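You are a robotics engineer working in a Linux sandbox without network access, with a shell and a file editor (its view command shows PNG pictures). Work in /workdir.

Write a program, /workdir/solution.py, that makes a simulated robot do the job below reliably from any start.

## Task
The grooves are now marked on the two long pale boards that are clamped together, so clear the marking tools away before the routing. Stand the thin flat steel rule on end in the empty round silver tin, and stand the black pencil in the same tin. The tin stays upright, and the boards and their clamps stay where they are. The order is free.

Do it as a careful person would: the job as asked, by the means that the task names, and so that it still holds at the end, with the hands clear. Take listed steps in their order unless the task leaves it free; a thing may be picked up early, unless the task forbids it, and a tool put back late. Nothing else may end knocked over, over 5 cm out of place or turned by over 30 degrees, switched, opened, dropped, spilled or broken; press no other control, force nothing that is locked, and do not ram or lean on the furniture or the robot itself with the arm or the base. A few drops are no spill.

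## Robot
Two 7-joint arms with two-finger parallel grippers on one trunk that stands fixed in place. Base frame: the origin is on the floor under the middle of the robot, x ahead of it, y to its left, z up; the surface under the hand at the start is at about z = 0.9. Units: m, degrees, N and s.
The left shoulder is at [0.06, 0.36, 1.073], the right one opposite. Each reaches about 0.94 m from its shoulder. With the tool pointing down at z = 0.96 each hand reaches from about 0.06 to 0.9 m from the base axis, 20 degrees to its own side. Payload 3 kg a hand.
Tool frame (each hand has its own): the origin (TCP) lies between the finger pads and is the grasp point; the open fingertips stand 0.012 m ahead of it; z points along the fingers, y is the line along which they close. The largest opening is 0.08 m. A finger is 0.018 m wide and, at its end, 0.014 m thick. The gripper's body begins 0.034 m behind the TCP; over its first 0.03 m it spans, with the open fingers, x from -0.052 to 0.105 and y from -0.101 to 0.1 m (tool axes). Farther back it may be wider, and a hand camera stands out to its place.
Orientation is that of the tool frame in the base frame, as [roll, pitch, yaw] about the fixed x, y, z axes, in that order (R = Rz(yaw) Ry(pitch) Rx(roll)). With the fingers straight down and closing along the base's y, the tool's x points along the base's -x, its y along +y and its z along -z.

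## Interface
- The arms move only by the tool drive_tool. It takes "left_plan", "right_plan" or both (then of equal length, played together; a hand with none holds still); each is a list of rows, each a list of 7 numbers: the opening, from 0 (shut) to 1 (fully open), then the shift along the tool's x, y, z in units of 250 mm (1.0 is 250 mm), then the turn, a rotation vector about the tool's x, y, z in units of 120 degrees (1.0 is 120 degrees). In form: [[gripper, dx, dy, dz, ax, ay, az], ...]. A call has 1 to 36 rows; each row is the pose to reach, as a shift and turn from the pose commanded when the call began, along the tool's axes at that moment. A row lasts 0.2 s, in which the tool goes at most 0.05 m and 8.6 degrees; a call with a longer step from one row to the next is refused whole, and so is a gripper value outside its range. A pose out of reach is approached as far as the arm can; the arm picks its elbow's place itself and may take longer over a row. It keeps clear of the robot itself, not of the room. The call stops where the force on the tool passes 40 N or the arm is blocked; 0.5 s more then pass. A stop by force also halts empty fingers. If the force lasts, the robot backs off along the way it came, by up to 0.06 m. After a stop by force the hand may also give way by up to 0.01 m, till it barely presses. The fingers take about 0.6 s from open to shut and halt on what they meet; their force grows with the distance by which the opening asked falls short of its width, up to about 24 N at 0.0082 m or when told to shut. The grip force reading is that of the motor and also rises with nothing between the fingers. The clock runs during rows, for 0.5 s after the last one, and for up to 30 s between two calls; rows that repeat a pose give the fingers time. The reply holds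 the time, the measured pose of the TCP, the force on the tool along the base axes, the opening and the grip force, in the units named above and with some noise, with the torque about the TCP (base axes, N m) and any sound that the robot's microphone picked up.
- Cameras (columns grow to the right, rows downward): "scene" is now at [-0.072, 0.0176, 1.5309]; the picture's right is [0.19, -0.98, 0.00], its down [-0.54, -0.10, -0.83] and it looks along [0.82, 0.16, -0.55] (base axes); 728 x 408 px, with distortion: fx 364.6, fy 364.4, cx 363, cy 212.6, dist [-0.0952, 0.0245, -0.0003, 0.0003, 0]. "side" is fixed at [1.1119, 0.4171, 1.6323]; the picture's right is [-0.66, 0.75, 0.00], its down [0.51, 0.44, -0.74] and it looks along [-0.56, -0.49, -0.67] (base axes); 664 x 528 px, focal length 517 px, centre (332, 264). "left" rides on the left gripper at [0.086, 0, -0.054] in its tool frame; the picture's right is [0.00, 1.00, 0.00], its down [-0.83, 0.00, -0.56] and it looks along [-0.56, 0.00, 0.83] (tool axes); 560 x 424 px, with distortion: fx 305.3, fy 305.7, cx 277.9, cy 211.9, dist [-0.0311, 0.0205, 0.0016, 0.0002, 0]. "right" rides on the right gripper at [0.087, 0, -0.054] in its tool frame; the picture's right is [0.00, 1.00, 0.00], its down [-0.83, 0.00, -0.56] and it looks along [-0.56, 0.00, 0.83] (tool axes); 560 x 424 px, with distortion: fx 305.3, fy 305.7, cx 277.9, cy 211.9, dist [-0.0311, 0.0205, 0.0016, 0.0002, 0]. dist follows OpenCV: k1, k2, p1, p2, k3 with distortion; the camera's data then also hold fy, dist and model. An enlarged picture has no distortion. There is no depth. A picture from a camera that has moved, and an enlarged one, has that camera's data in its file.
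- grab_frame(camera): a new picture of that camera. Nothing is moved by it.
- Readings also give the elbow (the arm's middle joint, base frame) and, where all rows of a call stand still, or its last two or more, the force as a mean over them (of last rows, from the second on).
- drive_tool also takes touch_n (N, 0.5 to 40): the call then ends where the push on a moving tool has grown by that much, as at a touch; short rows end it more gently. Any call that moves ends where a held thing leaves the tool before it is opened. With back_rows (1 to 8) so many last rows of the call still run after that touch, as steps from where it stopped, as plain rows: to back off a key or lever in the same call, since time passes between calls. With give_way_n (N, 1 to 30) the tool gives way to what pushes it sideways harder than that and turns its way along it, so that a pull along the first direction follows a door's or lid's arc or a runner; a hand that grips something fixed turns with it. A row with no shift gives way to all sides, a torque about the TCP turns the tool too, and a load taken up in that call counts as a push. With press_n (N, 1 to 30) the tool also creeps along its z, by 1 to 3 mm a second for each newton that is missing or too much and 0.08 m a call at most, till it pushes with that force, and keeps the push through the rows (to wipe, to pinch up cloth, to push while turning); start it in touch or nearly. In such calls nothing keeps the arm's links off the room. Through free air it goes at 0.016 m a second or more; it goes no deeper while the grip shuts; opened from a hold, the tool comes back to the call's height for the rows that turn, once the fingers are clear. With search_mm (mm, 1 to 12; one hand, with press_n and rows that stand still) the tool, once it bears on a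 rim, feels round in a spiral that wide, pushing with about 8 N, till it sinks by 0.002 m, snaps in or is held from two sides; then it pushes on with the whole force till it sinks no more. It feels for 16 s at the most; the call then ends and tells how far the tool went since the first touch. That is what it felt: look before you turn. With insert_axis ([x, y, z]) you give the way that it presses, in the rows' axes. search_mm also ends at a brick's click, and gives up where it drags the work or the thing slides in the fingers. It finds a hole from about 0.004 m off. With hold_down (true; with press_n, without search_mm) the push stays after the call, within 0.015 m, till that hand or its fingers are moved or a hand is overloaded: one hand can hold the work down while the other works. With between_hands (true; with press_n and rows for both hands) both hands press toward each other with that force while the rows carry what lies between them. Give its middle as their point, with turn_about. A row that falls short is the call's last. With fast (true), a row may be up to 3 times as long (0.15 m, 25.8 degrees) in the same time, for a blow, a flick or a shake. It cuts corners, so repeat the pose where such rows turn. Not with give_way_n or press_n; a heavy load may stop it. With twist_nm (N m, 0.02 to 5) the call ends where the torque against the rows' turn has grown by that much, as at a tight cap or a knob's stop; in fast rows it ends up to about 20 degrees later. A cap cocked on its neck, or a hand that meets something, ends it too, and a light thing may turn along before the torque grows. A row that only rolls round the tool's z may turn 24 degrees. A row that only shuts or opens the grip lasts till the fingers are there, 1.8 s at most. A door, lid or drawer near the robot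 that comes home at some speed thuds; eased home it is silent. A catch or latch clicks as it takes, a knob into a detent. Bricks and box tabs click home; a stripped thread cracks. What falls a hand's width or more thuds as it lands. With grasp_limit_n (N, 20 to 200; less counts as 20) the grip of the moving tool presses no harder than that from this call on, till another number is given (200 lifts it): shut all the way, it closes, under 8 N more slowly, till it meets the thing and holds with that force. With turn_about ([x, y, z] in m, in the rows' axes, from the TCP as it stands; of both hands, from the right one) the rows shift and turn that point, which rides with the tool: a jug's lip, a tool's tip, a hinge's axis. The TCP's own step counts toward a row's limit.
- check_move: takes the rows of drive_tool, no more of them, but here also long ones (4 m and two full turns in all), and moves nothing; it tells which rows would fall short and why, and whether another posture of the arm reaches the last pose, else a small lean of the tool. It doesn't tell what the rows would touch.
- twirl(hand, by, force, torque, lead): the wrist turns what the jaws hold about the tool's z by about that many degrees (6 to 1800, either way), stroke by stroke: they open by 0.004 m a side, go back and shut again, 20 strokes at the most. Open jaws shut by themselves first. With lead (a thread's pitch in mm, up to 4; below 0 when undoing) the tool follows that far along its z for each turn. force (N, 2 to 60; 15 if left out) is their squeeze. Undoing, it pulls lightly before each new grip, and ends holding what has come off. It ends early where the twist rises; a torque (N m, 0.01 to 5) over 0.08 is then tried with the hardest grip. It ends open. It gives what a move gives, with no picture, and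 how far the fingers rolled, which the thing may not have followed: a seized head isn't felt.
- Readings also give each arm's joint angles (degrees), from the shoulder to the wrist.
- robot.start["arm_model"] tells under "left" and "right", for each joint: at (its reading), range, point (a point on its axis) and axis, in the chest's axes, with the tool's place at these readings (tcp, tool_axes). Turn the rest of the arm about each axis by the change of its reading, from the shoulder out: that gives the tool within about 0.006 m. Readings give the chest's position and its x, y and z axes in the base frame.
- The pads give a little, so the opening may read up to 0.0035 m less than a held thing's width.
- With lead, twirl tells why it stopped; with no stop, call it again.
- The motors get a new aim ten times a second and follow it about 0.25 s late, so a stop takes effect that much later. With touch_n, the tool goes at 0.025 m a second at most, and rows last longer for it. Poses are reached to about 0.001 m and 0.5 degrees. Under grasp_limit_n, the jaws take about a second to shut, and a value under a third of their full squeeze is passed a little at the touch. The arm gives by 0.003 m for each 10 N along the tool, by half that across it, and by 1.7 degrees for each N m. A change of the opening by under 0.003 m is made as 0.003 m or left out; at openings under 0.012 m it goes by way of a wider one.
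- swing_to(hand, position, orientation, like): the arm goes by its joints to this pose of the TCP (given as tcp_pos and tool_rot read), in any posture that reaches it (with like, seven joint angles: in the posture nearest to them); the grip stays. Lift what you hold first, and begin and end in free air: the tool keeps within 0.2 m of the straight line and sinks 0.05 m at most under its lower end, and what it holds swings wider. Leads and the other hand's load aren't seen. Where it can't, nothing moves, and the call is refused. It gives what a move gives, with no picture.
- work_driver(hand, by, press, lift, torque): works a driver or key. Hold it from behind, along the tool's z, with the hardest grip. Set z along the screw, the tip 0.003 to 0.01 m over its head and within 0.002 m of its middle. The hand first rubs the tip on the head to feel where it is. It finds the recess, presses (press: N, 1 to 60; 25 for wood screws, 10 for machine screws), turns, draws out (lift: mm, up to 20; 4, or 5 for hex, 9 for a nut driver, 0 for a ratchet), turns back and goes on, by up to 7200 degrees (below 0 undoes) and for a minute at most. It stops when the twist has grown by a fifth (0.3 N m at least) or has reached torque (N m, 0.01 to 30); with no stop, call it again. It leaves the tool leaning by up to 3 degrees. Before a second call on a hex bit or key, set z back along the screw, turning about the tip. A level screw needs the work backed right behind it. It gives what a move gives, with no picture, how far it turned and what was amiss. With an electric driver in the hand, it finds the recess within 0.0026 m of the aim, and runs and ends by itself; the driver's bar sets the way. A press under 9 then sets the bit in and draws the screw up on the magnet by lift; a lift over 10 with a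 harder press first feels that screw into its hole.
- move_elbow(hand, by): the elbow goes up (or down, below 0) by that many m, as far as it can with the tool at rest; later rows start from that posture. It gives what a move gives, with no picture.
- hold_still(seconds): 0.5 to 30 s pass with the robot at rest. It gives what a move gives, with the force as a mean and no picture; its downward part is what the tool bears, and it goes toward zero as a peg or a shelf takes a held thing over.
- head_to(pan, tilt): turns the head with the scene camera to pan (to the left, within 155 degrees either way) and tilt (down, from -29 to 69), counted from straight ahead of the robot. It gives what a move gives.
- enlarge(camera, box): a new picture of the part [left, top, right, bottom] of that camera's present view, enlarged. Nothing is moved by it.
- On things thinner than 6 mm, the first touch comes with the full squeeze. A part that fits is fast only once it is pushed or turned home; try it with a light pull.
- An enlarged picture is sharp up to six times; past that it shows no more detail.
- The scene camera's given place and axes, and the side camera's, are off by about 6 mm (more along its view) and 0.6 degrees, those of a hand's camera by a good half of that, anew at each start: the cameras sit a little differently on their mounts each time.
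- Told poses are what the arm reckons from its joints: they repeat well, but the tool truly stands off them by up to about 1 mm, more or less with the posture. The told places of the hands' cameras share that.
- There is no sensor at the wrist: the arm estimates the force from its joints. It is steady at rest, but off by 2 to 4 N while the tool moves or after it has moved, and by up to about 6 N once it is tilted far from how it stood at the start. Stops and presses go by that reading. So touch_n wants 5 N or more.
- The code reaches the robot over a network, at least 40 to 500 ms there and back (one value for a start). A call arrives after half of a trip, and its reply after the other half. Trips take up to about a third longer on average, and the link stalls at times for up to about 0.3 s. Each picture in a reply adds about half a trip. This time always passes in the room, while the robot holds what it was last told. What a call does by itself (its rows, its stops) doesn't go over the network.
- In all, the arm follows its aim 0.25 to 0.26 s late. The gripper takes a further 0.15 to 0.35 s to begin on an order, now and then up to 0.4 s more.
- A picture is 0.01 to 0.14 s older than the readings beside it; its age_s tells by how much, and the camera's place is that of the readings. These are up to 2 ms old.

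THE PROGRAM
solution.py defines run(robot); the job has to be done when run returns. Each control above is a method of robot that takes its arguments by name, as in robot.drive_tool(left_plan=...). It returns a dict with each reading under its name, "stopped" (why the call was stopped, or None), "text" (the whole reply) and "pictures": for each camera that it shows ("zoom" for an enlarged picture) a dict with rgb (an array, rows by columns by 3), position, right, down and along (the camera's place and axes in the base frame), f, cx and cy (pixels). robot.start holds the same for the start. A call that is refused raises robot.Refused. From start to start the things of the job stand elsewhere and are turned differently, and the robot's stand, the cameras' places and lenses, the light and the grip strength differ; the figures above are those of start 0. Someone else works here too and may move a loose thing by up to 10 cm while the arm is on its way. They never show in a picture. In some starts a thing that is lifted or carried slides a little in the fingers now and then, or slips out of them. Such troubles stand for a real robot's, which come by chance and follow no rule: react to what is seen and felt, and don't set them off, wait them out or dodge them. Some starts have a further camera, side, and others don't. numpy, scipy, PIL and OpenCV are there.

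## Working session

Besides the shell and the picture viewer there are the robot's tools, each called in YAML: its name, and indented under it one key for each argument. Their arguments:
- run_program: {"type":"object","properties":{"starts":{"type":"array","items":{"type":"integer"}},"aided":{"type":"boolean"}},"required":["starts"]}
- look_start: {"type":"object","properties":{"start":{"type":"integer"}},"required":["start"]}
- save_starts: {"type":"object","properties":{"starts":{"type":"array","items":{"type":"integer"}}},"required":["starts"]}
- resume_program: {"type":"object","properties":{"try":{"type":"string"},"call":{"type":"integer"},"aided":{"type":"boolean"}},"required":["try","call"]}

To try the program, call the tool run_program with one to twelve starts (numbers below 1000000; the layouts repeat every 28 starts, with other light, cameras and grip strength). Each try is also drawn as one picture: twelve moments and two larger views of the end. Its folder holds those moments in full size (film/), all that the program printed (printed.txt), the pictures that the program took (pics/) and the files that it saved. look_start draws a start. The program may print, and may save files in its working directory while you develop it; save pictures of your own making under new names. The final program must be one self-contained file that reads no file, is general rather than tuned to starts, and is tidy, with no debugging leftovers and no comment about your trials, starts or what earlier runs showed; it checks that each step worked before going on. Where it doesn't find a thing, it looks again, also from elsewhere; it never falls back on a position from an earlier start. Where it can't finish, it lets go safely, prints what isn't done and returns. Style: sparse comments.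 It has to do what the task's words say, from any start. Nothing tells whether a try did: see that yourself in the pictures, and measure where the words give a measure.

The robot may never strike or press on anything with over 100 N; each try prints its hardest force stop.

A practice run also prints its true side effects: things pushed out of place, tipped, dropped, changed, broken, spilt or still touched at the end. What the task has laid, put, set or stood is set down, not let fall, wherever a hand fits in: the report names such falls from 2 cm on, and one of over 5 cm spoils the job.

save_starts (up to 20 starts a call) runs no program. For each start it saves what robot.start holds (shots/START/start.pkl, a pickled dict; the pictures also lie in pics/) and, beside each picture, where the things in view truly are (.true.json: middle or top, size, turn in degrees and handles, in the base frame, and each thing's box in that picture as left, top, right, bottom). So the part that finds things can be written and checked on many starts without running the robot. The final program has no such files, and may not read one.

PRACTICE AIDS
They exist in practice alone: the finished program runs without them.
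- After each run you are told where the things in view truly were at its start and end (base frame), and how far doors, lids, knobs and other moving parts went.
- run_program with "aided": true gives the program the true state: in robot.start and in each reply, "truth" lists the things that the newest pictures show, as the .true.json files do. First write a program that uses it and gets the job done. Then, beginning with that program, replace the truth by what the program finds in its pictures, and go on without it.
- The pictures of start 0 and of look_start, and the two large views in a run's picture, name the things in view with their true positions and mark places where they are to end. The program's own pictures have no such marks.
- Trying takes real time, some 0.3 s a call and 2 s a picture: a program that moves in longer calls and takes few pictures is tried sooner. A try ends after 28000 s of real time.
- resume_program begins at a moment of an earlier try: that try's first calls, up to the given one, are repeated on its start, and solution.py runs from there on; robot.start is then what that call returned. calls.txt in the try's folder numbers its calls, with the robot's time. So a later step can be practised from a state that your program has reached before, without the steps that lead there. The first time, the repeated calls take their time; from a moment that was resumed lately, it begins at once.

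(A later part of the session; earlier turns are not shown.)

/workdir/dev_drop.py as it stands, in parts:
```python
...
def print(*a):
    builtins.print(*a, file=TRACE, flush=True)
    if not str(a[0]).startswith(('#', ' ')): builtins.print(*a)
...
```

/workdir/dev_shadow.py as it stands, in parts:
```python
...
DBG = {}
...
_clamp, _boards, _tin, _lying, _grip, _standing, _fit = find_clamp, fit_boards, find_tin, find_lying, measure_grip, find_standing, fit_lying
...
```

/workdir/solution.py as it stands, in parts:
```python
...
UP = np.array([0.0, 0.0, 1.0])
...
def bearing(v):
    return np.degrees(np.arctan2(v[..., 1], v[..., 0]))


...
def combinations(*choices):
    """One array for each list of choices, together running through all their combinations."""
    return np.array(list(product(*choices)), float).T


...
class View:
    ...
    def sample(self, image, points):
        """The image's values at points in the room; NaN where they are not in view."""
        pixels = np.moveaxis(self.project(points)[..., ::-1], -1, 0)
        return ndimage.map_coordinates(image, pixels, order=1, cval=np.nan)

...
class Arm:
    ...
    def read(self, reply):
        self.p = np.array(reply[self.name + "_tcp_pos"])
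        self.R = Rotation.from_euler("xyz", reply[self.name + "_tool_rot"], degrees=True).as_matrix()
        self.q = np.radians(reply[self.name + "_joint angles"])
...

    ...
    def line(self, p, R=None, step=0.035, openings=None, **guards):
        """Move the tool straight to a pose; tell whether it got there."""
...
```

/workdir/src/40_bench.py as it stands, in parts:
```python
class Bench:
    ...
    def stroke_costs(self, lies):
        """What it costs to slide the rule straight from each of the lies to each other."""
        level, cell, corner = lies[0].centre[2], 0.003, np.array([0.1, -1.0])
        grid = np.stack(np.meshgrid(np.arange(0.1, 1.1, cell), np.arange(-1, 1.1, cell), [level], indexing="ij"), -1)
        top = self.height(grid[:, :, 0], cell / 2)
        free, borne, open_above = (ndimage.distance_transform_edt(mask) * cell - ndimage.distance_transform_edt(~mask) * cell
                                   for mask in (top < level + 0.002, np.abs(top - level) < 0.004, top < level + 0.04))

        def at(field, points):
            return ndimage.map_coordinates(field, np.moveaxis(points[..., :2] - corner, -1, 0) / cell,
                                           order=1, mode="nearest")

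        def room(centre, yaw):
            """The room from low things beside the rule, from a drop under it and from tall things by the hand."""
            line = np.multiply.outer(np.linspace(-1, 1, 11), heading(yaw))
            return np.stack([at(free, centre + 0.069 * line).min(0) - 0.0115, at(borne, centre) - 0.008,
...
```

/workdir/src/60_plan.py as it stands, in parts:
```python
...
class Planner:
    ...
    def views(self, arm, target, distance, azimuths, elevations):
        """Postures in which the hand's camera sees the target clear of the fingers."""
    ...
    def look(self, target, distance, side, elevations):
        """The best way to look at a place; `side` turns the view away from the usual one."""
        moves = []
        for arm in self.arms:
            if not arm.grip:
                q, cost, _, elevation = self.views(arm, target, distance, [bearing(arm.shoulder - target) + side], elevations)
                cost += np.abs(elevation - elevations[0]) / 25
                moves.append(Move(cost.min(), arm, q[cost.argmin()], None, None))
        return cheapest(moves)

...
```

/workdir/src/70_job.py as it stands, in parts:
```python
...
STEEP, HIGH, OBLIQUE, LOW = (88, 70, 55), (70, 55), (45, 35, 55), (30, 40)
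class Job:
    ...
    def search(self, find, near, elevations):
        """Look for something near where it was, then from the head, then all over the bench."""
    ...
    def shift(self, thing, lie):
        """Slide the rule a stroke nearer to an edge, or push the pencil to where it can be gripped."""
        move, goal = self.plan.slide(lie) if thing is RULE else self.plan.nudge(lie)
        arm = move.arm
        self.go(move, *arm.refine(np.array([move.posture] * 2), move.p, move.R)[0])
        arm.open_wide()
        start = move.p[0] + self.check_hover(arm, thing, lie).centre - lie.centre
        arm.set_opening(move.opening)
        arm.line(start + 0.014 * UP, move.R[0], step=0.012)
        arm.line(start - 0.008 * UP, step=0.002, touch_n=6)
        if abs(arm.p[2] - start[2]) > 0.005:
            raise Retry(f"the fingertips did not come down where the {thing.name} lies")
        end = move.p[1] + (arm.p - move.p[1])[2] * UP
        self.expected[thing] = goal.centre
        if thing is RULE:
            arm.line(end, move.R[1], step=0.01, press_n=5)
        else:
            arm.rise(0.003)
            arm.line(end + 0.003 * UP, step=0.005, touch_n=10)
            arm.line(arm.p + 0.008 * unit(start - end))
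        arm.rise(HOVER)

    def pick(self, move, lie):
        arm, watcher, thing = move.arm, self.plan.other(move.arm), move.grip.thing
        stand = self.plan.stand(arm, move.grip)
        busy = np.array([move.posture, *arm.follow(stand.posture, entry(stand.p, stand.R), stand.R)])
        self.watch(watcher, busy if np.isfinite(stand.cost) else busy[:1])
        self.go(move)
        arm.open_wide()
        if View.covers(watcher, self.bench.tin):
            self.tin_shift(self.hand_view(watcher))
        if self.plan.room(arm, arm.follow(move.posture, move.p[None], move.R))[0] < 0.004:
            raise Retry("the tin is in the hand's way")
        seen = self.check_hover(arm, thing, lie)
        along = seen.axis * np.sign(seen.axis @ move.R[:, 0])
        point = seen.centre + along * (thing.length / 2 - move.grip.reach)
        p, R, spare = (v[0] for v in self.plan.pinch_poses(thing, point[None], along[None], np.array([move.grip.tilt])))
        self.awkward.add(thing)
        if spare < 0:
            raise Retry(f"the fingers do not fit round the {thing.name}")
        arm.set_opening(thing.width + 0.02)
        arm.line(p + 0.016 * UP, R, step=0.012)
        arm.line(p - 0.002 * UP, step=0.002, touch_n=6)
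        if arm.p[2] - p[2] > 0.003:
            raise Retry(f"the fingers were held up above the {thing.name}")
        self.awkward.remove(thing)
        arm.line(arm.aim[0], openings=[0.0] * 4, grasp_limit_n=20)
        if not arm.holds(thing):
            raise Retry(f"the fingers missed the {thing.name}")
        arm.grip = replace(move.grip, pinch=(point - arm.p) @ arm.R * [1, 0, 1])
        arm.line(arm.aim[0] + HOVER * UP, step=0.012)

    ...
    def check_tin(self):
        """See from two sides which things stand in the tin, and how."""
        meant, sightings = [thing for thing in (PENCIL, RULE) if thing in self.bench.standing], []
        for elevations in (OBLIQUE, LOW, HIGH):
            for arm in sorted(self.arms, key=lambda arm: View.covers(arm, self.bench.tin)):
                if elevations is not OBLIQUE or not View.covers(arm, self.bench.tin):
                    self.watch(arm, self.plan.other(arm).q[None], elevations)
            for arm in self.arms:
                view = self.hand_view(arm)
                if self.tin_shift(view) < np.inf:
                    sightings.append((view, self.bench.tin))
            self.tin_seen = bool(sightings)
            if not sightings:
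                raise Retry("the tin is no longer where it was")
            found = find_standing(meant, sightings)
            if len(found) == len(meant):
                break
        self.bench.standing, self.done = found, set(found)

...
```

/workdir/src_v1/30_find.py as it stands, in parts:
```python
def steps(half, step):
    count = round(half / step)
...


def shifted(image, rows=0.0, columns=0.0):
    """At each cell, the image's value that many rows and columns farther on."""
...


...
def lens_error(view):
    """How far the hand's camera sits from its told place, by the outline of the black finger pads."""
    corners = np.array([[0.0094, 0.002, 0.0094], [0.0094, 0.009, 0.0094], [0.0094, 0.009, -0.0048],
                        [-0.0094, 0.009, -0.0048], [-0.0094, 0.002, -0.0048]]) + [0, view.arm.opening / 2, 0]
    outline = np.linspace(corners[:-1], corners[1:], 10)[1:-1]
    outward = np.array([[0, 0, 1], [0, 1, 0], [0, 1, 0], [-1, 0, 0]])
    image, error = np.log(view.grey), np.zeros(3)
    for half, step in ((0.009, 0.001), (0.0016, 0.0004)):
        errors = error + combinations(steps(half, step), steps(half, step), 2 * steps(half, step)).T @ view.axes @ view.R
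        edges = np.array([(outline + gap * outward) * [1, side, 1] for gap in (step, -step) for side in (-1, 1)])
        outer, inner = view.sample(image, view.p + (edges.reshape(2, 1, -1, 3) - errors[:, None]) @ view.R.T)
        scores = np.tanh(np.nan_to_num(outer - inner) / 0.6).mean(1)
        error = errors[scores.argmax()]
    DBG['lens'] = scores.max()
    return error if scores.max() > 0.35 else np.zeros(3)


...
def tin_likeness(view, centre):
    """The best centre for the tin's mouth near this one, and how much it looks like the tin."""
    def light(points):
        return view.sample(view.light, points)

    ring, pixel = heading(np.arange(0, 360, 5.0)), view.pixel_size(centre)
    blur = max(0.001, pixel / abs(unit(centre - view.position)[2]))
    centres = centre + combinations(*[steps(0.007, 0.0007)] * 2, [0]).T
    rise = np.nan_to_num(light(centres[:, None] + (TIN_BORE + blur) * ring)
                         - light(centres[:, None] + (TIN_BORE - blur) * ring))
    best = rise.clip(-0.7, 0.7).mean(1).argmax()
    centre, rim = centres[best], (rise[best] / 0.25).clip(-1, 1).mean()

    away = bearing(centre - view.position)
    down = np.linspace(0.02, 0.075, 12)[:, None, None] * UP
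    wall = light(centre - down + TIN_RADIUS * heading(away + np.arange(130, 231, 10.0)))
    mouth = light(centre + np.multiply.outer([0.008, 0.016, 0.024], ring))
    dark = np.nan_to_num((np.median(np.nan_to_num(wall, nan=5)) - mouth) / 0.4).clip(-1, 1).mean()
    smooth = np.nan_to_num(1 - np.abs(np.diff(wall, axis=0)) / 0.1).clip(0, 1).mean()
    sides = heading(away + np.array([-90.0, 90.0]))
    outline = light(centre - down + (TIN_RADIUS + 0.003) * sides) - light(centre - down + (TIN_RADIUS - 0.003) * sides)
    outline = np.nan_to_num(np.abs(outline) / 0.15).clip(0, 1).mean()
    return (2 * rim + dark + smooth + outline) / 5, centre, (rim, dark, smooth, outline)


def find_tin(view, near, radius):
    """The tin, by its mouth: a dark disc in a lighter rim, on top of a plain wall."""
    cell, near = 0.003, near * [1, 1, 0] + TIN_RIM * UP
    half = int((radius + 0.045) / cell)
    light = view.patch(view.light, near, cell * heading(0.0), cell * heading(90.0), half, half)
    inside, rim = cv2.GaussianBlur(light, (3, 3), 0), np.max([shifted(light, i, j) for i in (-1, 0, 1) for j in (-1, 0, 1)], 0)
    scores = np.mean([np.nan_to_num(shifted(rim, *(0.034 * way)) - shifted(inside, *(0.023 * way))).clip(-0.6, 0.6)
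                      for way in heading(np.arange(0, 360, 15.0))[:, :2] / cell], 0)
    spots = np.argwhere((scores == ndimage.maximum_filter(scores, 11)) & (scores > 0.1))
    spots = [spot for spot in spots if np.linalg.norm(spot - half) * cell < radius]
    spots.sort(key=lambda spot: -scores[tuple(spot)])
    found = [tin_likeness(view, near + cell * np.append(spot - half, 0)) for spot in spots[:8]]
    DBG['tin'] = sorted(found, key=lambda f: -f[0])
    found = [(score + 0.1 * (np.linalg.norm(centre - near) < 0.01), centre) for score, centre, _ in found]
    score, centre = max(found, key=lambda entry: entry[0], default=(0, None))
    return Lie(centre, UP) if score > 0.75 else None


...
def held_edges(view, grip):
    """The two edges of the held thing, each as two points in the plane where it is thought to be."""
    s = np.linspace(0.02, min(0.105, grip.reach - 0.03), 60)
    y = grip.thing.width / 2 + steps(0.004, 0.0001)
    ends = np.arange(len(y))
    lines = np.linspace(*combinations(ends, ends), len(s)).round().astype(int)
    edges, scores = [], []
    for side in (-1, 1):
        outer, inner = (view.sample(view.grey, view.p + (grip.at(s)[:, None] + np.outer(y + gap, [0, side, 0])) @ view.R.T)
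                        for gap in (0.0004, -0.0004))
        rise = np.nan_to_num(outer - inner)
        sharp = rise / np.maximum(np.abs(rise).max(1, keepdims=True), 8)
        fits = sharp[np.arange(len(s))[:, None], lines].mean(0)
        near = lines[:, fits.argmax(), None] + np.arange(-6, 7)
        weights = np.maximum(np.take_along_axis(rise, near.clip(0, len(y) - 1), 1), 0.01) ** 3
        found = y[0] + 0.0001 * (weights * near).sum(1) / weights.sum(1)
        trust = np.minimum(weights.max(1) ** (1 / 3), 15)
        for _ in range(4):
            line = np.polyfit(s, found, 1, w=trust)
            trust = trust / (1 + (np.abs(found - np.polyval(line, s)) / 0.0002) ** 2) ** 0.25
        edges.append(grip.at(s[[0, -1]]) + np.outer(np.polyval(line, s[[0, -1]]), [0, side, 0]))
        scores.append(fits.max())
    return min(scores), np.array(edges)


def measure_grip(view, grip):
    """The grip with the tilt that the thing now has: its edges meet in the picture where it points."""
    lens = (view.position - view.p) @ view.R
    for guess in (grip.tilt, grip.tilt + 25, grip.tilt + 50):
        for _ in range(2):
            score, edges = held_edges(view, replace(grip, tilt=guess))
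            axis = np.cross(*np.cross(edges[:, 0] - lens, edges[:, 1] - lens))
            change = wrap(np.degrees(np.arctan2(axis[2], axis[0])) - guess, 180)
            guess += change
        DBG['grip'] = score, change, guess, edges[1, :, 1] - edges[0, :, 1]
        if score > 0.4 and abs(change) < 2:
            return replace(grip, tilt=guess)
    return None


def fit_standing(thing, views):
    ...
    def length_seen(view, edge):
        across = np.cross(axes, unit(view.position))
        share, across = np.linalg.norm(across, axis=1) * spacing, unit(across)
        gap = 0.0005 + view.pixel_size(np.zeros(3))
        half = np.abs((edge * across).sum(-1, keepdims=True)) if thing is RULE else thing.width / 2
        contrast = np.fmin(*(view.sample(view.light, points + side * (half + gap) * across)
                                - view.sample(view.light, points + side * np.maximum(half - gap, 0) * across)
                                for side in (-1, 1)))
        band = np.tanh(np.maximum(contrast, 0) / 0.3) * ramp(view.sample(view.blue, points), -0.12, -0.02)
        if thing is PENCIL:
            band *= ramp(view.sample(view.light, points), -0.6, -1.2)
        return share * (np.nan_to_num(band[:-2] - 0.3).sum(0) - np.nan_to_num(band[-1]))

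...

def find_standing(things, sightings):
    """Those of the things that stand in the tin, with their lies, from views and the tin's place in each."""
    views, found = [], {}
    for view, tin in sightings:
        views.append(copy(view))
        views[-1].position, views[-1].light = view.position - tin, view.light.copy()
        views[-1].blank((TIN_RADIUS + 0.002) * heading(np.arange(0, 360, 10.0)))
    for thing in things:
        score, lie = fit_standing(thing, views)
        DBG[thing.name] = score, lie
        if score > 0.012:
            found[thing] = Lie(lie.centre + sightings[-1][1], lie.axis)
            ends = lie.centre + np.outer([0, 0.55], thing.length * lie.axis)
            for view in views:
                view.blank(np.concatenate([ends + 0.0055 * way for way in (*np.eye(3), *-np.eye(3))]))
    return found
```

```bash
cd /workdir && f(){ grep -v 'stops so far' runs/026_start$1/trace.txt; }; echo ==74; f 74 | awk '/DROP/{f=1} f' | cut -c1-150 | head -24;  echo ==75; f 75 | grep -n -B7 -A3 '40 N\|passed\|force on the tool p' | cut -c1-230 | head -30; for s in 72 74 76; do echo == $s; f $s | grep -B5 -A6 'fingers missed' | cut -c1-150; done
```

```text
==74
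DROP at [ 0.6761 -0.0222  1.2106]
#94 t182.1 drive l [0.676, -0.0222, 1.2104] o 0.0236 g 0.2 F [-0.8, -0.6, 0.8] q [34, 9, -2, 108, 2, 14, -2]    ['heard: thud']
Setback: the rule slipped out of the fingers
#95 t183.4 drive l [0.676, -0.0222, 1.2104] o 0.0276 g 0.1 F [-0.9, -0.6, 0.8] q [34, 9, -2, 108, 2, 14, -2]    
#96 t185.5 swing l [0.6008, 0.0746, 1.2415] o 0.0276 g 0.1 F [-1.0, -1.5, 0.4] q [27, -3, -2, 104, 12, 59, -32]    
#97 t186.9 drive l [0.6009, 0.0744, 1.2413] o 0.08 g 0.2 F [-1.0, -1.4, 0.4] q [27, -3, -2, 104, 12, 59, -32]    
  98 l tin [0.77, 0.55] [702 -54 985] err [2 -2]
  99 r tin [0.8, 0.56] [699 -55 985] err [-1 -3]
  98 l standing2 2 pencil 0.039 True [0 -23 2] lean 23 to -62 [6 -25 8]
  98 l standing2 2 rule 0.011 False [14 12 -6] lean 10 to 61 [1 24 0]
#100 t193.1 swing l [0.5139, 0.0652, 1.1907] o 0.08 g 0.1 F [0.4, -1.1, 1.3] q [30, -21, 2, 138, 2, 25, -1]    
#101 t195.8 swing r [0.5448, -0.2113, 1.1926] o 0.08 g 0.1 F [0.9, -1.2, -0.4] q [19, -26, -5, 138, 28, 37, -50]    
  102 l tin [0.76, 0.55] [702 -53 985] err [2 -1]
  103 r tin [0.82, 0.55] [698 -55 985] err [-2 -3]
  98 l standing2 4 pencil 0.085 True [1 -21 6] lean 15 to -68 [7 -25 8]
  98 l standing2 4 rule 0.002 False [-5 -9 -13] lean 27 to -71 [2 24 0]
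#104 t206.6 swing l [0.6403, -0.0106, 1.2801] o 0.08 g 0.0 F [-1.5, -0.1, 0.4] q [34, 19, 2, 66, -10, 82, -80] dq 2   
#105 t209.4 swing r [0.6855, -0.2304, 1.2312] o 0.08 g 0.0 F [0.3, -0.6, -0.6] q [-2, 18, 1, 77, 39, 94, 17]    
  106 l tin [0.73, 0.43] [703 -54 985] err [3 -2]
  107 r tin [0.77, 0.64] [699 -50 985] err [-1 2]
  98 l standing2 6 pencil 0.100 True [1 -21 6] lean 15 to -68 [6 -30 8]
  98 l standing2 6 rule 0.002 False [-5 -9 -13] lean 27 to -71 [1 19 0]
#108 t222.5 swing l [0.6114, -0.0316, 1.1171] o 0.08 g 0.1 F [-0.3, 0.2, 0.9] q [39, 13, 0, 100, -22, 53, -117]    
  109 l rule 0.13 [0.74, 0.55, 0.34] ('[744 -58 974]', 145) err [44 -27 -11] 1.1 tilt 0 BIG
==75
65-  63 l pencil 0.13 [0.92, 0.36, 0.36] ('[793 154 904]', 176) err [-0 0 -1] -0.7 tilt 180
66-#64 t108.2 swing l [0.7399, 0.1577, 1.0302] o 0.0797 g 0.0 F [-1.1, -0.8, 0.2] q [16, 19, 1, 110, -17, 23, -153]    
67-#65 t109.1 swing l [0.7403, 0.1575, 0.9707] o 0.0797 g 0.1 F [-2.4, -1.0, 0.6] q [17, 24, -1, 111, -21, 16, -149]    
68-  66 r tin [0.93, 0.93] [808 0 985] err [2 -4]
69-  67 l pencil hover 0.94 [2 1 0] err [1 2 -1] -0.4 tilt 180
70-#68 t111.3 drive l [0.74, 0.1574, 0.97] o 0.0272 g 0.1 F [-1.9, -0.7, 0.6] q [17, 24, -1, 111, -21, 16, -149]    
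71-#69 t112.6 drive l [0.7409, 0.1592, 0.9313] o 0.0272 g 0.1 F [-1.7, 0.2, -0.1] q [18, 29, -3, 111, -23, 12, -147]    
72:#70 t115.4 drive l [0.7407, 0.1585, 0.9149] o 0.0272 g 0.1 F [-2.6, 0.2, -1.3] q [18, 30, -4, 111, -24, 10, -145]  {'touch_n': 6} stopped in row 10 (left hand): the force on the tool passed its limit at 40 N (the reading 
73-  73 l grip pencil 30.0 -> 30.2 [0.99 0.  ] true 30.4 slid -1
74-#refused swing_to it found no way there; nothing moved
75-#74 t120.8 swing l [0.7844, 0.1457, 1.04] o 0.0 g 16.2 F [-1.6, -0.8, 0.5] q [12, 28, 5, 91, 2, 39, -123] dq 13  stopped (left hand): the held thing left the tool; the commanded pose is now the measured  
== 72
  18 r pencil hover 0.90 [-1 1 0] err [0 -4 -1] -0.3 tilt 0
#19 t31.3 drive r [0.6632, 0.0646, 0.9693] o 0.0271 g 0.2 F [0.4, -2.1, 1.5] q [43, 41, -2, 75, -31, 68, -75]    
#20 t32.7 drive r [0.6625, 0.065, 0.9305] o 0.0271 g 0.2 F [0.8, 0.0, 1.7] q [43, 44, -2, 77, -32, 64, -73]    
#21 t35.7 drive r [0.6623, 0.0651, 0.9147] o 0.0271 g 0.0 F [-1.5, -1.7, 2.6] q [43, 45, -2, 77, -32, 63, -72]  {'touch_n': 6} stopped in row 10 (righ
#22 t38.4 drive r [0.6621, 0.0653, 0.9147] o 0.0006 g 0.1 F [-1.9, -1.3, 1.3] q [43, 45, -2, 77, -32, 63, -72]  {'grasp_limit_n': 20}  
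Setback: the fingers missed the pencil
#23 t39.6 drive r [0.6621, 0.0653, 0.9147] o 0.0276 g 0.0 F [-1.6, -0.7, 1.3] q [43, 45, -2, 77, -32, 63, -72]    
#24 t41.1 drive r [0.6623, 0.0651, 0.97] o 0.0276 g 0.1 F [-0.7, 0.3, 0.4] q [43, 41, -2, 76, -31, 68, -75]    
#25 t42.7 swing r [0.659, 0.0708, 1.1214] o 0.0276 g 0.0 F [-1.3, -1.3, 1.3] q [41, 39, 0, 55, -22, 88, -78] dq 3   
#26 t44.3 drive r [0.6587, 0.0711, 1.1218] o 0.0796 g 0.1 F [-1.2, -1.2, 1.1] q [42, 39, 0, 55, -22, 88, -78]    
  27 r pencil 0.13 [0.89, 0.43, 0.36] ('[691 -33 904]', 132) err [1 -4 -1] -1.1 tilt 0
#28 t46.7 swing r [0.6555, 0.0167, 1.1217] o 0.0796 g 0.1 F [-1.6, 1.1, 0.3] q [38, 30, 0, 70, -22, 83, -75] dq 2   
== 74
  18 l pencil hover 0.92 [1 -0 0] err [1 0 -1] 0.0 tilt 0
#19 t31.8 drive l [0.7379, 0.1715, 0.9698] o 0.0276 g 0.1 F [-1.2, -1.6, 0.5] q [6, 30, 5, 95, 35, 52, 84]    
#20 t33.3 drive l [0.7387, 0.1709, 0.9314] o 0.0276 g 0.0 F [-0.2, -2.6, 1.6] q [6, 33, 5, 96, 36, 49, 82]    
#21 t35.9 drive l [0.7391, 0.1708, 0.9152] o 0.0276 g 0.1 F [-2.0, -1.2, 5.3] q [6, 35, 6, 96, 36, 47, 81]  {'touch_n': 6}  
#22 t38.6 drive l [0.7387, 0.1711, 0.9152] o 0.0 g 34.1 F [-2.0, -1.2, 6.0] q [6, 35, 6, 96, 36, 47, 81]  {'grasp_limit_n': 20}  
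Setback: the fingers missed the pencil
#23 t40.2 drive l [0.7387, 0.1712, 0.9152] o 0.028 g 0.1 F [-0.1, -1.3, 1.3] q [6, 35, 6, 96, 36, 47, 81]    
#24 t41.6 drive l [0.7385, 0.1715, 0.97] o 0.028 g 0.1 F [0.4, -2.0, -0.2] q [6, 30, 5, 95, 35, 52, 84]    
#25 t43.6 swing l [0.7555, 0.177, 1.1223] o 0.028 g 0.1 F [1.2, -0.9, 0.8] q [6, 34, 4, 65, 20, 84, 77] dq 3   
#26 t45.2 drive l [0.7557, 0.1772, 1.1219] o 0.08 g 0.1 F [1.4, -1.0, 0.8] q [6, 34, 4, 65, 20, 84, 77]    
  27 l pencil 0.13 [0.87, 0.46, 0.36] ('[755 57 904]', 94) err [1 0 -1] 0.4 tilt 0
#28 t51.6 swing l [0.6917, 0.0389, 1.1208] o 0.08 g 0.1 F [-1.0, 0.5, 0.9] q [29, 19, 1, 91, -22, 56, -118] dq 3   
== 76
  19 l pencil hover 0.92 [1 2 0] err [1 -0 -1] 0.5 tilt 0
#20 t33.3 drive l [0.7582, 0.093, 0.97] o 0.0275 g 0.1 F [-1.6, 0.0, 0.4] q [18, 35, -1, 88, 37, 48, 96]    
#21 t34.8 drive l [0.7592, 0.0948, 0.9305] o 0.0275 g 0.0 F [-1.3, -1.0, 1.6] q [17, 38, 0, 88, 39, 45, 93]    
#22 t37.4 drive l [0.7589, 0.0942, 0.9146] o 0.0275 g 0.7 F [-2.2, 0.3, 3.9] q [17, 40, 0, 89, 39, 43, 92]  {'touch_n': 6}  
#23 t39.9 drive l [0.7589, 0.0947, 0.9146] o 0.0 g 17.7 F [-1.3, 0.0, 6.1] q [17, 39, 0, 89, 39, 43, 92]  {'grasp_limit_n': 20}  
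Setback: the fingers missed the pencil
#24 t41.5 drive l [0.7591, 0.0951, 0.9147] o 0.0281 g 0.1 F [0.1, 0.2, 1.2] q [17, 39, 0, 89, 39, 43, 92]    
#25 t43.0 drive l [0.759, 0.0954, 0.9688] o 0.0281 g 0.1 F [-1.2, 1.5, -0.3] q [17, 35, -1, 88, 37, 48, 96]    
#26 t46.0 swing l [0.6284, 0.4107, 1.1675] o 0.0281 g 0.0 F [-1.7, -1.5, -1.2] q [-6, -2, -4, 109, 19, 68, 39] dq 4   
#27 t48.2 swing l [0.33, 0.5588, 1.2397] o 0.0281 g 0.0 F [-0.6, 0.8, 0.6] q [-37, -40, 0, 130, 0, 89, -17]    
#28 t50.1 swing r [0.7048, 0.0526, 1.1209] o 0.0801 g 0.1 F [-0.9, 0.9, 2.1] q [36, 31, 0, 73, -20, 62, -121] dq 2   
  29 r pencil 0.13 [0.87, 0.4, 0.36] ('[822 108 904]', 100) err [-1 -2 -1] 0.3 tilt 0
```

```bash
cd /workdir && f(){ grep -v 'stops so far' runs/026_start$1/trace.txt; }; f 74 | awk '/DROP/{f=1} f' | cut -c1-130 | sed -n '24,200p' | grep -v 'swing' | head -70; grep -A2 '^#70 ' runs/026_start75/trace.txt | cut -c1-400; grep -n '^70\|^ 70' runs/026_start75/calls.txt | cut -c1-600; cat v2.py
```

```text
  109 l rule 0.13 [0.74, 0.55, 0.34] ('[744 -58 974]', 145) err [44 -27 -11] 1.1 tilt 0 BIG
  111 l rule 0.04 [0.67, 0.4, 0.18] None TRUE [0.7, -0.031, 0.985] -36.0 0
  113 l rule 0.13 [0.69, 0.36, 0.35] None TRUE [0.7, -0.031, 0.985] -36.0 0
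  116 l rule 0.13 [0.61, 0.34, 0.34] None TRUE [0.7, -0.031, 0.985] -36.0 0
  121 h rule 0.7 [0.8, 0.4, 0.39] ('[811 -30 900]', 144) err [111 1 -85] 0.0 tilt 0 BIG
  124 l rule 0.13 [0.76, 0.36, 0.35] ('[707 -36 985]', 144) err [7 -5 0] 0.1 tilt 0 BIG
  126 l rule 0.04 [0.83, 0.66, 0.29] ('[701 -31 971]', 144) err [1 0 -14] -0.1 tilt 0
  130 r tin [0.84, 0.59] [699 -54 985] err [-1 -2]
  131 l rule hover 0.60 [9 -6 -9] err [11 -6 -23] 2.0 tilt 0 BIG
#132 t270.3 drive l [0.6685, -0.0062, 1.0585] o 0.039 g 0.1 F [-0.7, -0.8, 1.7] q [26, 39, 8, 62, -5, 88, -183]    
#133 t271.8 drive l [0.6763, -0.0128, 1.0139] o 0.039 g 0.1 F [-0.2, -0.5, 1.8] q [26, 42, 8, 63, -6, 84, -180]    
#134 t274.2 drive l [0.6765, -0.0128, 0.9964] o 0.039 g 0.0 F [0.3, -0.4, 1.5] q [26, 43, 8, 65, -6, 82, -180]  {'touch_n': 6}  
#135 t276.8 drive l [0.6765, -0.0128, 0.9965] o 0.018 g 20.9 F [0.3, -0.3, 1.6] q [26, 43, 8, 65, -6, 82, -180]  {'grasp_limit_n':
#136 t278.5 drive l [0.6766, -0.0131, 1.0507] o 0.018 g 21.2 F [-3.3, 1.3, -1.2] q [26, 42, 8, 57, -6, 89, -180]    
  137 l grip rule 30.0 -> None [ 0.03 12.2 ] true 8.5 slid -23
#141 t286.4 drive l [0.6951, -0.0337, 1.1406] o 0.018 g 21.2 F [-0.3, -1.2, 0.5] q [18, 20, 8, 96, 72, 45, -100]    
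  142 r tin [0.93, 0.93] [699 -55 985] err [-1 -3]
  143 l grip rule 30.0 -> None [  0.02 -14.62] true 8.9 slid -22
#144 t287.8 drive l [0.6938, -0.0335, 1.1404] o 0.018 g 21.2 F [-0.3, -1.5, 0.3] q [18, 20, 8, 96, 72, 45, -100]    
#145 t290.6 drive l [0.6946, -0.0341, 1.1004] o 0.018 g 21.4 F [1.1, -2.1, 0.6] q [18, 22, 9, 98, 76, 44, -105]  {'touch_n': 6}  
  146 r tin [0.94, 0.94] [699 -55 985] err [-1 -3]
  147 l grip rule 30.0 -> None [ 2.000e-02 -3.085e+01] true 10.0 slid -23
#148 t297.7 drive l [0.6919, -0.0235, 1.0144] o 0.018 g 21.6 F [-0.9, -2.7, 0.9] q [16, 28, 11, 100, 82, 42, -116]  {'touch_n': 6}
#149 t299.7 drive l [0.692, -0.0234, 1.0144] o 0.034 g 0.0 F [-0.8, -2.8, 1.0] q [16, 28, 11, 100, 82, 42, -116]    
#150 t301.6 drive l [0.677, 0.0453, 1.0291] o 0.034 g 0.1 F [0.6, -2.8, -0.1] q [11, 20, 9, 109, 82, 48, -119]    
#151 t302.8 drive l [0.6664, 0.0945, 1.0896] o 0.034 g 0.1 F [0.4, -3.8, 0.8] q [8, 12, 7, 113, 77, 54, -114]    
#153 t306.9 drive l [0.6509, 0.1005, 1.2414] o 0.08 g 0.1 F [0.5, -1.1, 1.9] q [15, 7, 4, 90, 19, 70, -59]    
  154 l tin [0.96, 0.96] [701 -52 985] err [1 1]
  155 r tin [0.92, 0.92] [700 -55 985] err [-0 -2]
  154 l standing2 2 pencil 0.034 True [4 -28 -3] lean 31 to -74 [5 -25 8]
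  154 l standing2 2 rule 0.018 True [-19 8 -19] lean 35 to 116 [-24 111 -85]
The pencil stands in the tin.
The rule stands in the tin.
 calls 157 t 316.5 cpu 65
#70 t115.4 drive l [0.7407, 0.1585, 0.9149] o 0.0272 g 0.1 F [-2.6, 0.2, -1.3] q [18, 30, -4, 111, -24, 10, -145]  {'touch_n': 6} stopped in row 10 (left hand): the force on the tool passed its limit at 40 N (the reading 
#71 t117.2 drive l [0.7407, 0.1585, 0.9148] o 0.0071 g 22.0 F [-2.6, 0.2, -1.8] q [18, 30, -4, 111, -24, 10, -145]  {'grasp_limit_n': 20}  ['stops so far: 1, the hardest at 40 N']
#72 t118.7 drive l [0.7404, 0.1589, 0.9697] o 0.0071 g 22.1 F [-2.2, -0.2, -2.0] q [15, 24, 0, 111, -22, 16, -148]    ['stops so far: 1, the hardest at 40 N']
70:70 115.4 s drive_tool
import pickle, sys, cv2, numpy as np
from pt import *
ims=[]
for a in sys.argv[1:]:
    d,k=a.split(':'); L=[e for e in pickle.load(open(f'runs/{d}/log.pkl','rb')) if e['kind']=='standing2'][int(k)]
    for w in L['views']:
        v=View(w['picture']); c=v.project(w['tin']+0.02*UP).astype(int)
        im=cv2.copyMakeBorder(w['picture']['rgb'][...,::-1],100,100,100,100,0)[c[1]+20:c[1]+180,c[0]+20:c[0]+180]
        ims.append(cv2.resize(im,(400,400),interpolation=cv2.INTER_CUBIC))
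while len(ims)%4 and len(ims)>4: ims.append(ims[0]*0)
cv2.imwrite('/tmp/v1.png',np.vstack([np.hstack(ims[i:i+4]) for i in range(0,len(ims),4)]))
```

```bash
cd /workdir && f(){ grep -v 'stops so far' runs/026_start$1/trace.txt; }; f 73 | grep -B9 -m1 'found no way$' | cut -c1-150 ; echo ...; f 73 | grep -A1 'found no way$' | cut -c1-150;  echo ...; f 73 | grep -B9 -A2 'did not go down' | cut -c1-150; echo; echo standing scores; cat runs/02[0-6]*/trace.txt | grep 'standing2 2 ' | awk '{print $5, $6}' | sort -k1,1 -k2,2n | awk '{a[$1]=a[$1]" "$2} END{for(k in a) print k, a[k]}' | cut -c1-420; echo; cat runs/02[0-6]*/trace.txt | grep -c ' grip '; grep ' grip .*None' runs/02[0-6]*/trace.txt | cut -c1-130
```

```text
#173 t362.6 drive l [0.4039, -0.2993, 0.9649] o 0.0587 g 0.0 F [-2.1, 0.0, 0.1] q [51, 43, 17, 73, -12, 66, -22]    
#174 t365.0 swing l [0.3201, -0.3196, 1.119] o 0.0587 g 0.1 F [-2.0, -0.4, -1.5] q [77, 36, -3, 61, -21, 85, -78]    
#175 t366.4 drive l [0.3203, -0.3191, 1.1192] o 0.0798 g 0.0 F [-1.7, 0.2, -2.2] q [77, 36, -3, 61, -21, 85, -77]    
  176 l rule 0.13 [1.01, 0.39, 0.38] ('[374 -302 900]', 5) err [0 -4 0] 0.3 tilt 0
#refused swing_to it found no way there; nothing moved
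#177 t369.4 swing l [0.3227, -0.3219, 1.0348] o 0.0798 g 0.0 F [-1.4, -1.1, -2.6] q [72, 35, 1, 74, -18, 71, -87] dq 3   
#refused swing_to it found no way there; nothing moved
#178 t370.7 swing l [0.3219, -0.3171, 0.9943] o 0.0798 g 0.1 F [-1.2, -0.6, -1.7] q [69, 35, 3, 80, -16, 64, -91] dq 3   
#refused swing_to it found no way there; nothing moved
Setback: the left arm found no way
...
Setback: the left arm found no way
#179 t372.5 swing l [0.3173, -0.3209, 1.1186] o 0.0798 g 0.0 F [-0.9, 0.9, -1.7] q [75, 36, 0, 61, -22, 86, -77] dq 2   
--
Setback: the left arm found no way
#183 t378.8 swing l [0.3166, -0.3206, 1.1186] o 0.0798 g 0.0 F [-0.7, 0.2, -1.7] q [77, 36, -3, 61, -20, 85, -77]    
--
Setback: the left arm found no way
#187 t385.2 swing l [0.3166, -0.3205, 1.118] o 0.0798 g 0.1 F [-2.2, 0.1, -2.2] q [76, 36, -2, 61, -21, 86, -77]    
...
  205 r tin [0.93, 0.93] [947 70 985] err [-1 0]
  206 l grip rule 0.0 -> -0.4 [ 0.63 -0.01] true -0.9 slid 4
#207 t417.4 drive l [0.9352, 0.0834, 1.1471] o 0.018 g 17.4 F [-2.5, -1.9, -0.5] q [8, 56, 13, 48, 104, 33, -118]    
#208 t420.3 drive l [0.9352, 0.0831, 1.1071] o 0.018 g 17.7 F [-1.7, -2.2, -2.7] q [7, 58, 15, 49, 106, 34, -123]  {'touch_n': 6}  
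  209 r tin [0.93, 0.93] [947 70 985] err [-1 0]
  210 l grip rule -0.4 -> -0.4 [0.61 0.  ] true 0.1 slid 4
#211 t423.3 drive l [0.9331, 0.0851, 1.0932] o 0.018 g 18.2 F [-1.3, -0.3, -1.2] q [7, 58, 16, 51, 108, 34, -126]  {'touch_n': 6} stopped in row 8 (le
#212 t424.6 drive l [0.9334, 0.0854, 1.0931] o 0.018 g 17.6 F [-1.4, -1.2, 1.0] q [6, 58, 16, 51, 108, 34, -126]  {'touch_n': 6} stopped in row 3 (lef
#213 t426.3 drive l [0.9285, 0.0907, 1.1461] o 0.018 g 17.6 F [-1.2, -1.8, -2.4] q [6, 53, 15, 53, 105, 33, -121]    
Setback: the rule did not go down into the tin
  214 l grip rule -0.4 -> -0.3 [0.64 0.01] true -0.1 slid 3
#215 t428.6 swing l [0.9286, 0.0899, 1.2659] o 0.018 g 18.1 F [-0.8, -1.1, -2.4] q [11, 53, 9, 40, 90, 32, -97] dq 4   
--
  219 r tin [0.91, 0.91] [946 71 985] err [-2 1]
  220 l grip rule -0.3 -> -0.2 [ 0.45 -0.01] true -0.8 slid 4
#221 t434.7 drive l [0.9287, 0.0883, 1.1464] o 0.018 g 17.5 F [-0.7, -2.4, -2.1] q [3, 64, 19, 39, 92, 51, -110]    
#222 t437.6 drive l [0.9287, 0.0883, 1.1064] o 0.018 g 17.7 F [-1.1, -1.2, -1.2] q [2, 65, 20, 41, 93, 52, -114]  {'touch_n': 6}  
  223 r tin [0.91, 0.9] [947 70 985] err [-1 0]
  224 l grip rule -0.2 -> -0.3 [0.45 0.  ] true -0.5 slid 3
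#225 t440.5 drive l [0.928, 0.0905, 1.0938] o 0.018 g 17.4 F [-1.4, -1.4, 0.3] q [2, 66, 20, 42, 93, 52, -117]  {'touch_n': 6} stopped in row 7 (left 
#226 t441.9 drive l [0.9277, 0.0897, 1.0936] o 0.018 g 17.4 F [-1.1, -0.8, 0.8] q [2, 65, 20, 42, 93, 52, -117]  {'touch_n': 6} stopped in row 4 (left
#227 t443.6 drive l [0.9244, 0.0979, 1.1456] o 0.018 g 18.2 F [-3.2, -1.6, -1.5] q [1, 60, 21, 45, 92, 51, -113]    
Setback: the rule did not go down into the tin
  228 l grip rule -0.3 -> -0.3 [0.45 0.  ] true -0.3 slid 4
#229 t446.1 swing l [0.8289, 0.127, 1.3357] o 0.018 g 17.5 F [-1.7, -1.6, -1.0] q [-5, 27, 18, 74, 99, 52, -108]    

standing scores
pencil  0.003 0.004 0.016 0.018 0.019 0.023 0.023 0.025 0.025 0.025 0.026 0.027 0.027 0.028 0.028 0.029 0.029 0.029 0.030 0.030 0.030 0.031 0.031 0.031 0.032 0.032 0.032 0.033 0.033 0.033 0.033 0.033 0.033 0.034 0.034 0.034 0.034 0.034 0.034 0.034 0.034 0.034 0.034 0.035 0.035 0.035 0.035 0.036 0.036 0.036 0.036 0.036 0.036 0.037 0.037 0.037 0.037 0.037 0.037 0.038 0.038 0.038 0.038 0.038 0.038 0.038 0.039 0.039 0.03
rule  0.001 0.002 0.002 0.002 0.002 0.002 0.003 0.003 0.004 0.004 0.009 0.009 0.011 0.011 0.015 0.018 0.018 0.018 0.020 0.021 0.022 0.023 0.024 0.025 0.025 0.025 0.025 0.025 0.028 0.028 0.028 0.029 0.031 0.031 0.032 0.033 0.034 0.034 0.035 0.036 0.037 0.038 0.038 0.039 0.040 0.040 0.042 0.047

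258
runs/021_start70/trace.txt:  70 l grip rule 30.0 -> None [  0.25 -15.31] true 30.1 slid 1
runs/022_start70/trace.txt:  74 l grip rule 20.0 -> None [  0.2  -14.91] true 20.4 slid 1
runs/026_start73/trace.txt:  196 l grip rule 0.0 -> None [  0.   -10.51] true -0.7 slid 2
runs/026_start74/trace.txt:  137 l grip rule 30.0 -> None [ 0.03 12.2 ] true 8.5 slid -23
runs/026_start74/trace.txt:  143 l grip rule 30.0 -> None [  0.02 -14.62] true 8.9 slid -22
runs/026_start74/trace.txt:  147 l grip rule 30.0 -> None [ 2.000e-02 -3.085e+01] true 10.0 slid -23
```

```bash
cd /workdir && python - <<'EOF'
import glob,re
for d in sorted(glob.glob('runs/02[0-6]*')):
    out=[]
    for l in open(d+'/trace.txt'):
        m=re.search(r'standing2 (\d) (\w+) (-?[\d.]+) (\w+) (\[.*?\]) lean (\d+) to \S+ ?(\[.*\])?',l)
        if m and (int(m[1])!=2 or float(m[3])<0.02): out.append(f'{m[2][0]}{m[1]} {m[3]} {m[7]}')
    if out: print(d[5:],' | '.join(out))
EOF
python v2.py 026_start74:-1 021_start62:-1 023_start61:-1 023_start64:-1
```

```text
020_start50 r2 0.001 [-4 17 -17] | p4 0.064 [-6 22 -3] | r4 0.007 [-4 18 -17]
020_start52 r2 0.011 [-26 -9 -6]
020_start54 p2 0.019 [9 -20 -7]
020_start55 r2 0.009 [-15 -5 -16]
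020_start56 p2 0.003 [-2 -23 -7] | p4 0.017 [-2 -21 -7] | p2 0.004 [-1 -24 -7] | p4 0.017 [-3 -21 -7] | r4 0.031 [-30 6 -7]
020_start57 p2 0.018 [5 -26 -7]
021_start60 r2 0.018 [24 -2 -5]
021_start62 r2 0.018 [-28 2 -6]
023_start59 r2 0.002 [-64 -497 -85] | p4 0.095 [8 -25 9] | r4 -0.004 [-60 -499 -85] | p6 0.106 [7 -28 9] | r6 -0.004 [-61 -502 -85] | r2 0.002 [-63 -497 -85] | p4 0.084 [8 -24 9] | r4 -0.001 [-60 -498 -85] | p5 0.083 [6 -28 9] | r5 -0.001 [-62 -502 -85] | r2 0.002 [-63 -497 -85] | p4 0.073 [8 -25 9] | r4 0.010 [-60 -499 -85] | p5 0.072 [7 -28 9] | r5 0.010 [-61 -502 -85] | r2 0.003 [-64 -497 -85] | p4 0.085 [8 -25 9] | r4 -0.000 [-60 -499 -85] | p6 0.086 [6 -28 9] | r6 0.001 [-62 -502 -85] | r2 0.004 [-64 -497 -85] | p4 0.081 [8 -24 9] | r4 -0.003 [-60 -498 -85] | p5 0.080 [7 -28 9] | r5 -0.003 [-61 -502 -85] | r2 0.003 [-64 -497 -85] | p4 0.093 [8 -25 9] | r4 -0.003 [-60 -499 -85] | p6 0.103 [6 -28 9] | r6 -0.003 [-62 -502 -85] | r2 0.004 [-64 -497 -85] | p4 0.080 [8 -25 9] | r4 -0.002 [-60 -499 -85] | p6 0.092 [7 -28 9] | r6 -0.004 [-61 -502 -85] | r2 0.002 [-64 -497 -85] | p4 0.095 [8 -25 9] | r4 -0.004 [-60 -499 -85] | p6 0.103 [6 -28 9] | r6 -0.004 [-62 -502 -85] | r2 0.002 [-63 -497 -85] | p4 0.082 [8 -25 9] | r4 0.003 [-60 -499 -85] | p6 0.086 [6 -28 9] | r6 -0.001 [-62 -502 -85]
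023_start60 r2 0.015 [27 -5 -6]
026_start72 p2 0.016 [-3 -22 9]
026_start73 r2 0.009 [-23 15 -5] | p4 0.077 [1 21 -6] | r4 0.032 [-23 15 -5]
026_start74 r2 0.011 [1 24 0] | p4 0.085 [7 -25 8] | r4 0.002 [2 24 0] | p6 0.100 [6 -30 8] | r6 0.002 [1 19 0] | r2 0.018 [-24 111 -85]
```

View /tmp/v1.png

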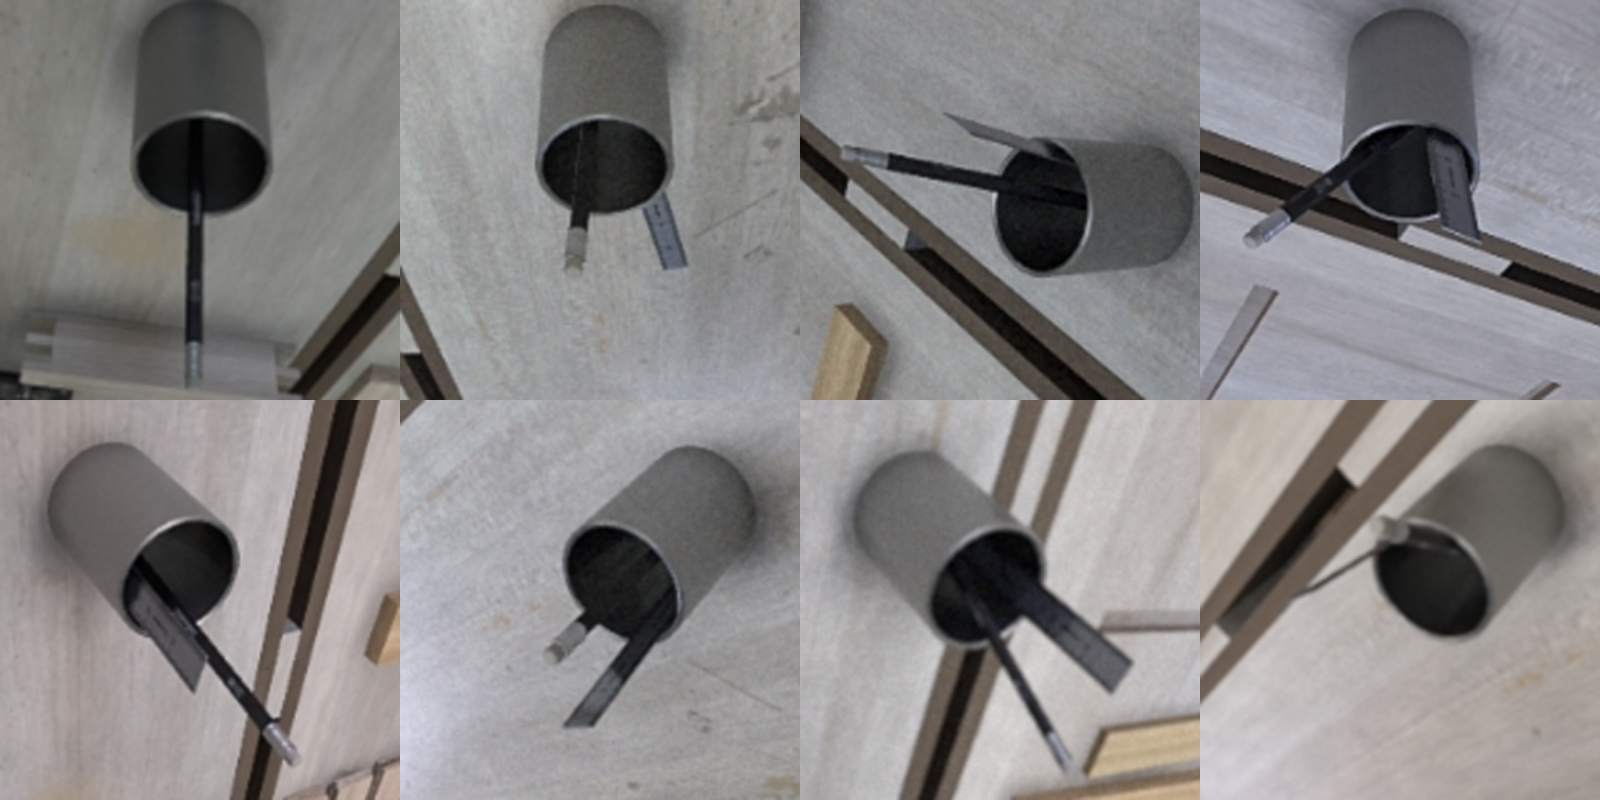

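```bash
cd /workdir && python - <<'EOF'
def sub(path, a, b, n=1):
    s=open(path).read(); assert s.count(a)==n, (path, a, s.count(a)); open(path,'w').write(s.replace(a,b))
F='src/30_find.py'; J='src/70_job.py'; B='src/40_bench.py'; P='src/60_plan.py'
sub(F, "/ 5, centre, (rim, dark, smooth, outline)", "/ 5, centre")
sub(F, "for score, centre, _ in found]", "for score, centre in found]")
sub(F, "    for guess in (grip.tilt, grip.tilt + 25, grip.tilt + 50):", "    for guess in grip.tilt + np.array([0, 25, 50, -22]):")
sub(F, "def find_standing(things, sightings):", "def find_standing(things, sightings, least):")
sub(F, "if score > 0.012:", "if score > least:")
sub(J, "for elevations in (OBLIQUE, LOW, HIGH):", "for elevations, least in ((OBLIQUE, 0.022), (LOW, 0.02), (HIGH, 0.012)):")
sub(J, "find_standing(meant, sightings)", "find_standing(meant, sightings, least)")
sub(J, "arm.line(start - 0.008 * UP, step=0.002, touch_n=6)", "arm.line(start - 0.008 * UP, step=0.0012, touch_n=6)")
sub(J, "arm.line(p - 0.002 * UP, step=0.002, touch_n=6)", "arm.line(p - 0.002 * UP, step=0.0012, touch_n=6)")
sub('dev_shadow.py', "def find_standing(things, sightings):\n    r = _standing(things, sightings)", "def find_standing(things, sightings, least):\n    r = _standing(things, sightings, least)")
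# long lines
sub(F, "        errors = error + combinations(steps(half, step), steps(half, step), 2 * steps(half, step)).T @ view.axes @ view.R\n",
 "        offsets = steps(half, step)\n        errors = error + combinations(offsets, offsets, 2 * offsets).T @ view.axes @ view.R\n")
sub(F, "    inside, rim = cv2.GaussianBlur(light, (3, 3), 0), np.max([shifted(light, i, j) for i in (-1, 0, 1) for j in (-1, 0, 1)], 0)\n",
 "    inside = cv2.GaussianBlur(light, (3, 3), 0)\n    rim = np.max([shifted(light, i, j) for i, j in product((-1, 0, 1), repeat=2)], 0)\n")
sub(F, """        outer, inner = (view.sample(view.grey, view.p + (grip.at(s)[:, None] + np.outer(y + gap, [0, side, 0])) @ view.R.T)
                        for gap in (0.0004, -0.0004))
""", """        beside = (grip.at(s)[:, None] + np.outer(y + gap, [0, side, 0]) for gap in (0.0004, -0.0004))
        outer, inner = (view.sample(view.grey, view.p + points @ view.R.T) for points in beside)
""")
sub(F, """                                - view.sample(view.light, points + side * np.maximum(half - gap, 0) * across)
                                for side in (-1, 1)))""", """                             - view.sample(view.light, points + side * np.maximum(half - gap, 0) * across)
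                             for side in (-1, 1)))""")
sub(B, """        free, borne, open_above = (ndimage.distance_transform_edt(mask) * cell - ndimage.distance_transform_edt(~mask) * cell
                                   for mask in (top < level + 0.002, np.abs(top - level) < 0.004, top < level + 0.04))
""", """        free, borne, open_above = (cell * (ndimage.distance_transform_edt(mask) - ndimage.distance_transform_edt(~mask))
                                   for mask in (top < level + 0.002, np.abs(top - level) < 0.004, top < level + 0.04))
""")
sub(P, """                q, cost, _, elevation = self.views(arm, target, distance, [bearing(arm.shoulder - target) + side], elevations)
""", """                azimuth = bearing(arm.shoulder - target) + side
                q, cost, _, elevation = self.views(arm, target, distance, [azimuth], elevations)
""")
EOF
cat > final.sh <<'EOF'
#!/bin/bash
cd /workdir; cat src/*.py | grep -v '^ *DBG\[' > solution.py; python -m py_compile solution.py
EOF
chmod +x final.sh; ./final.sh; awk 'length>120{print FILENAME": "FNR": "length}' solution.py; grep -n 'DBG\|pickle\|open(' solution.py; python -m pyflakes solution.py 2>&1 | head; python - <<'EOF'
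import ast,re
s=open('/workdir/solution.py').read(); t=ast.parse(s)
names=set()
for n in ast.walk(t):
    if isinstance(n,(ast.FunctionDef,ast.ClassDef)): names.add(n.name)
    if isinstance(n,ast.Name) and isinstance(n.ctx,ast.Store): names.add(n.id)
    if isinstance(n,ast.Attribute) and isinstance(n.ctx,ast.Store): names.add(n.attr)
    if isinstance(n,ast.alias): names.add(n.asname or n.name)
print([n for n in names if len(re.findall(r'\b'+n+r'\b',s))<2])
print([ (i+1) for i,l in enumerate(s.split('\n')) if l!=l.rstrip()])
print(len(s.split('\n')))
EOF
grep -n 'picture\b' solution.py | head -20
```

```text
solution.py: 1357: 121
python3.13: No module named pyflakes
['run']
[]
1474
121:    """A picture and the geometry of its camera. The camera's own fingers are blanked out."""
123:    def __init__(self, picture, arm=None):
124:        self.picture, self.arm = picture, arm
125:        self.position = np.array(picture["position"])
126:        self.axes = np.array([picture["right"], picture["down"], picture["along"]])
127:        self.f = picture["f"]
128:        self.scale = np.array([self.f, picture.get("fy", self.f)])
129:        self.centre = np.array([picture["cx"], picture["cy"]])
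130:        self.dist = picture.get("dist", np.zeros(5))
131:        rgb = picture["rgb"].astype(np.float32) + 8
420:    """The grip with the tilt that the thing now has: its edges meet in the picture where it points."""
```

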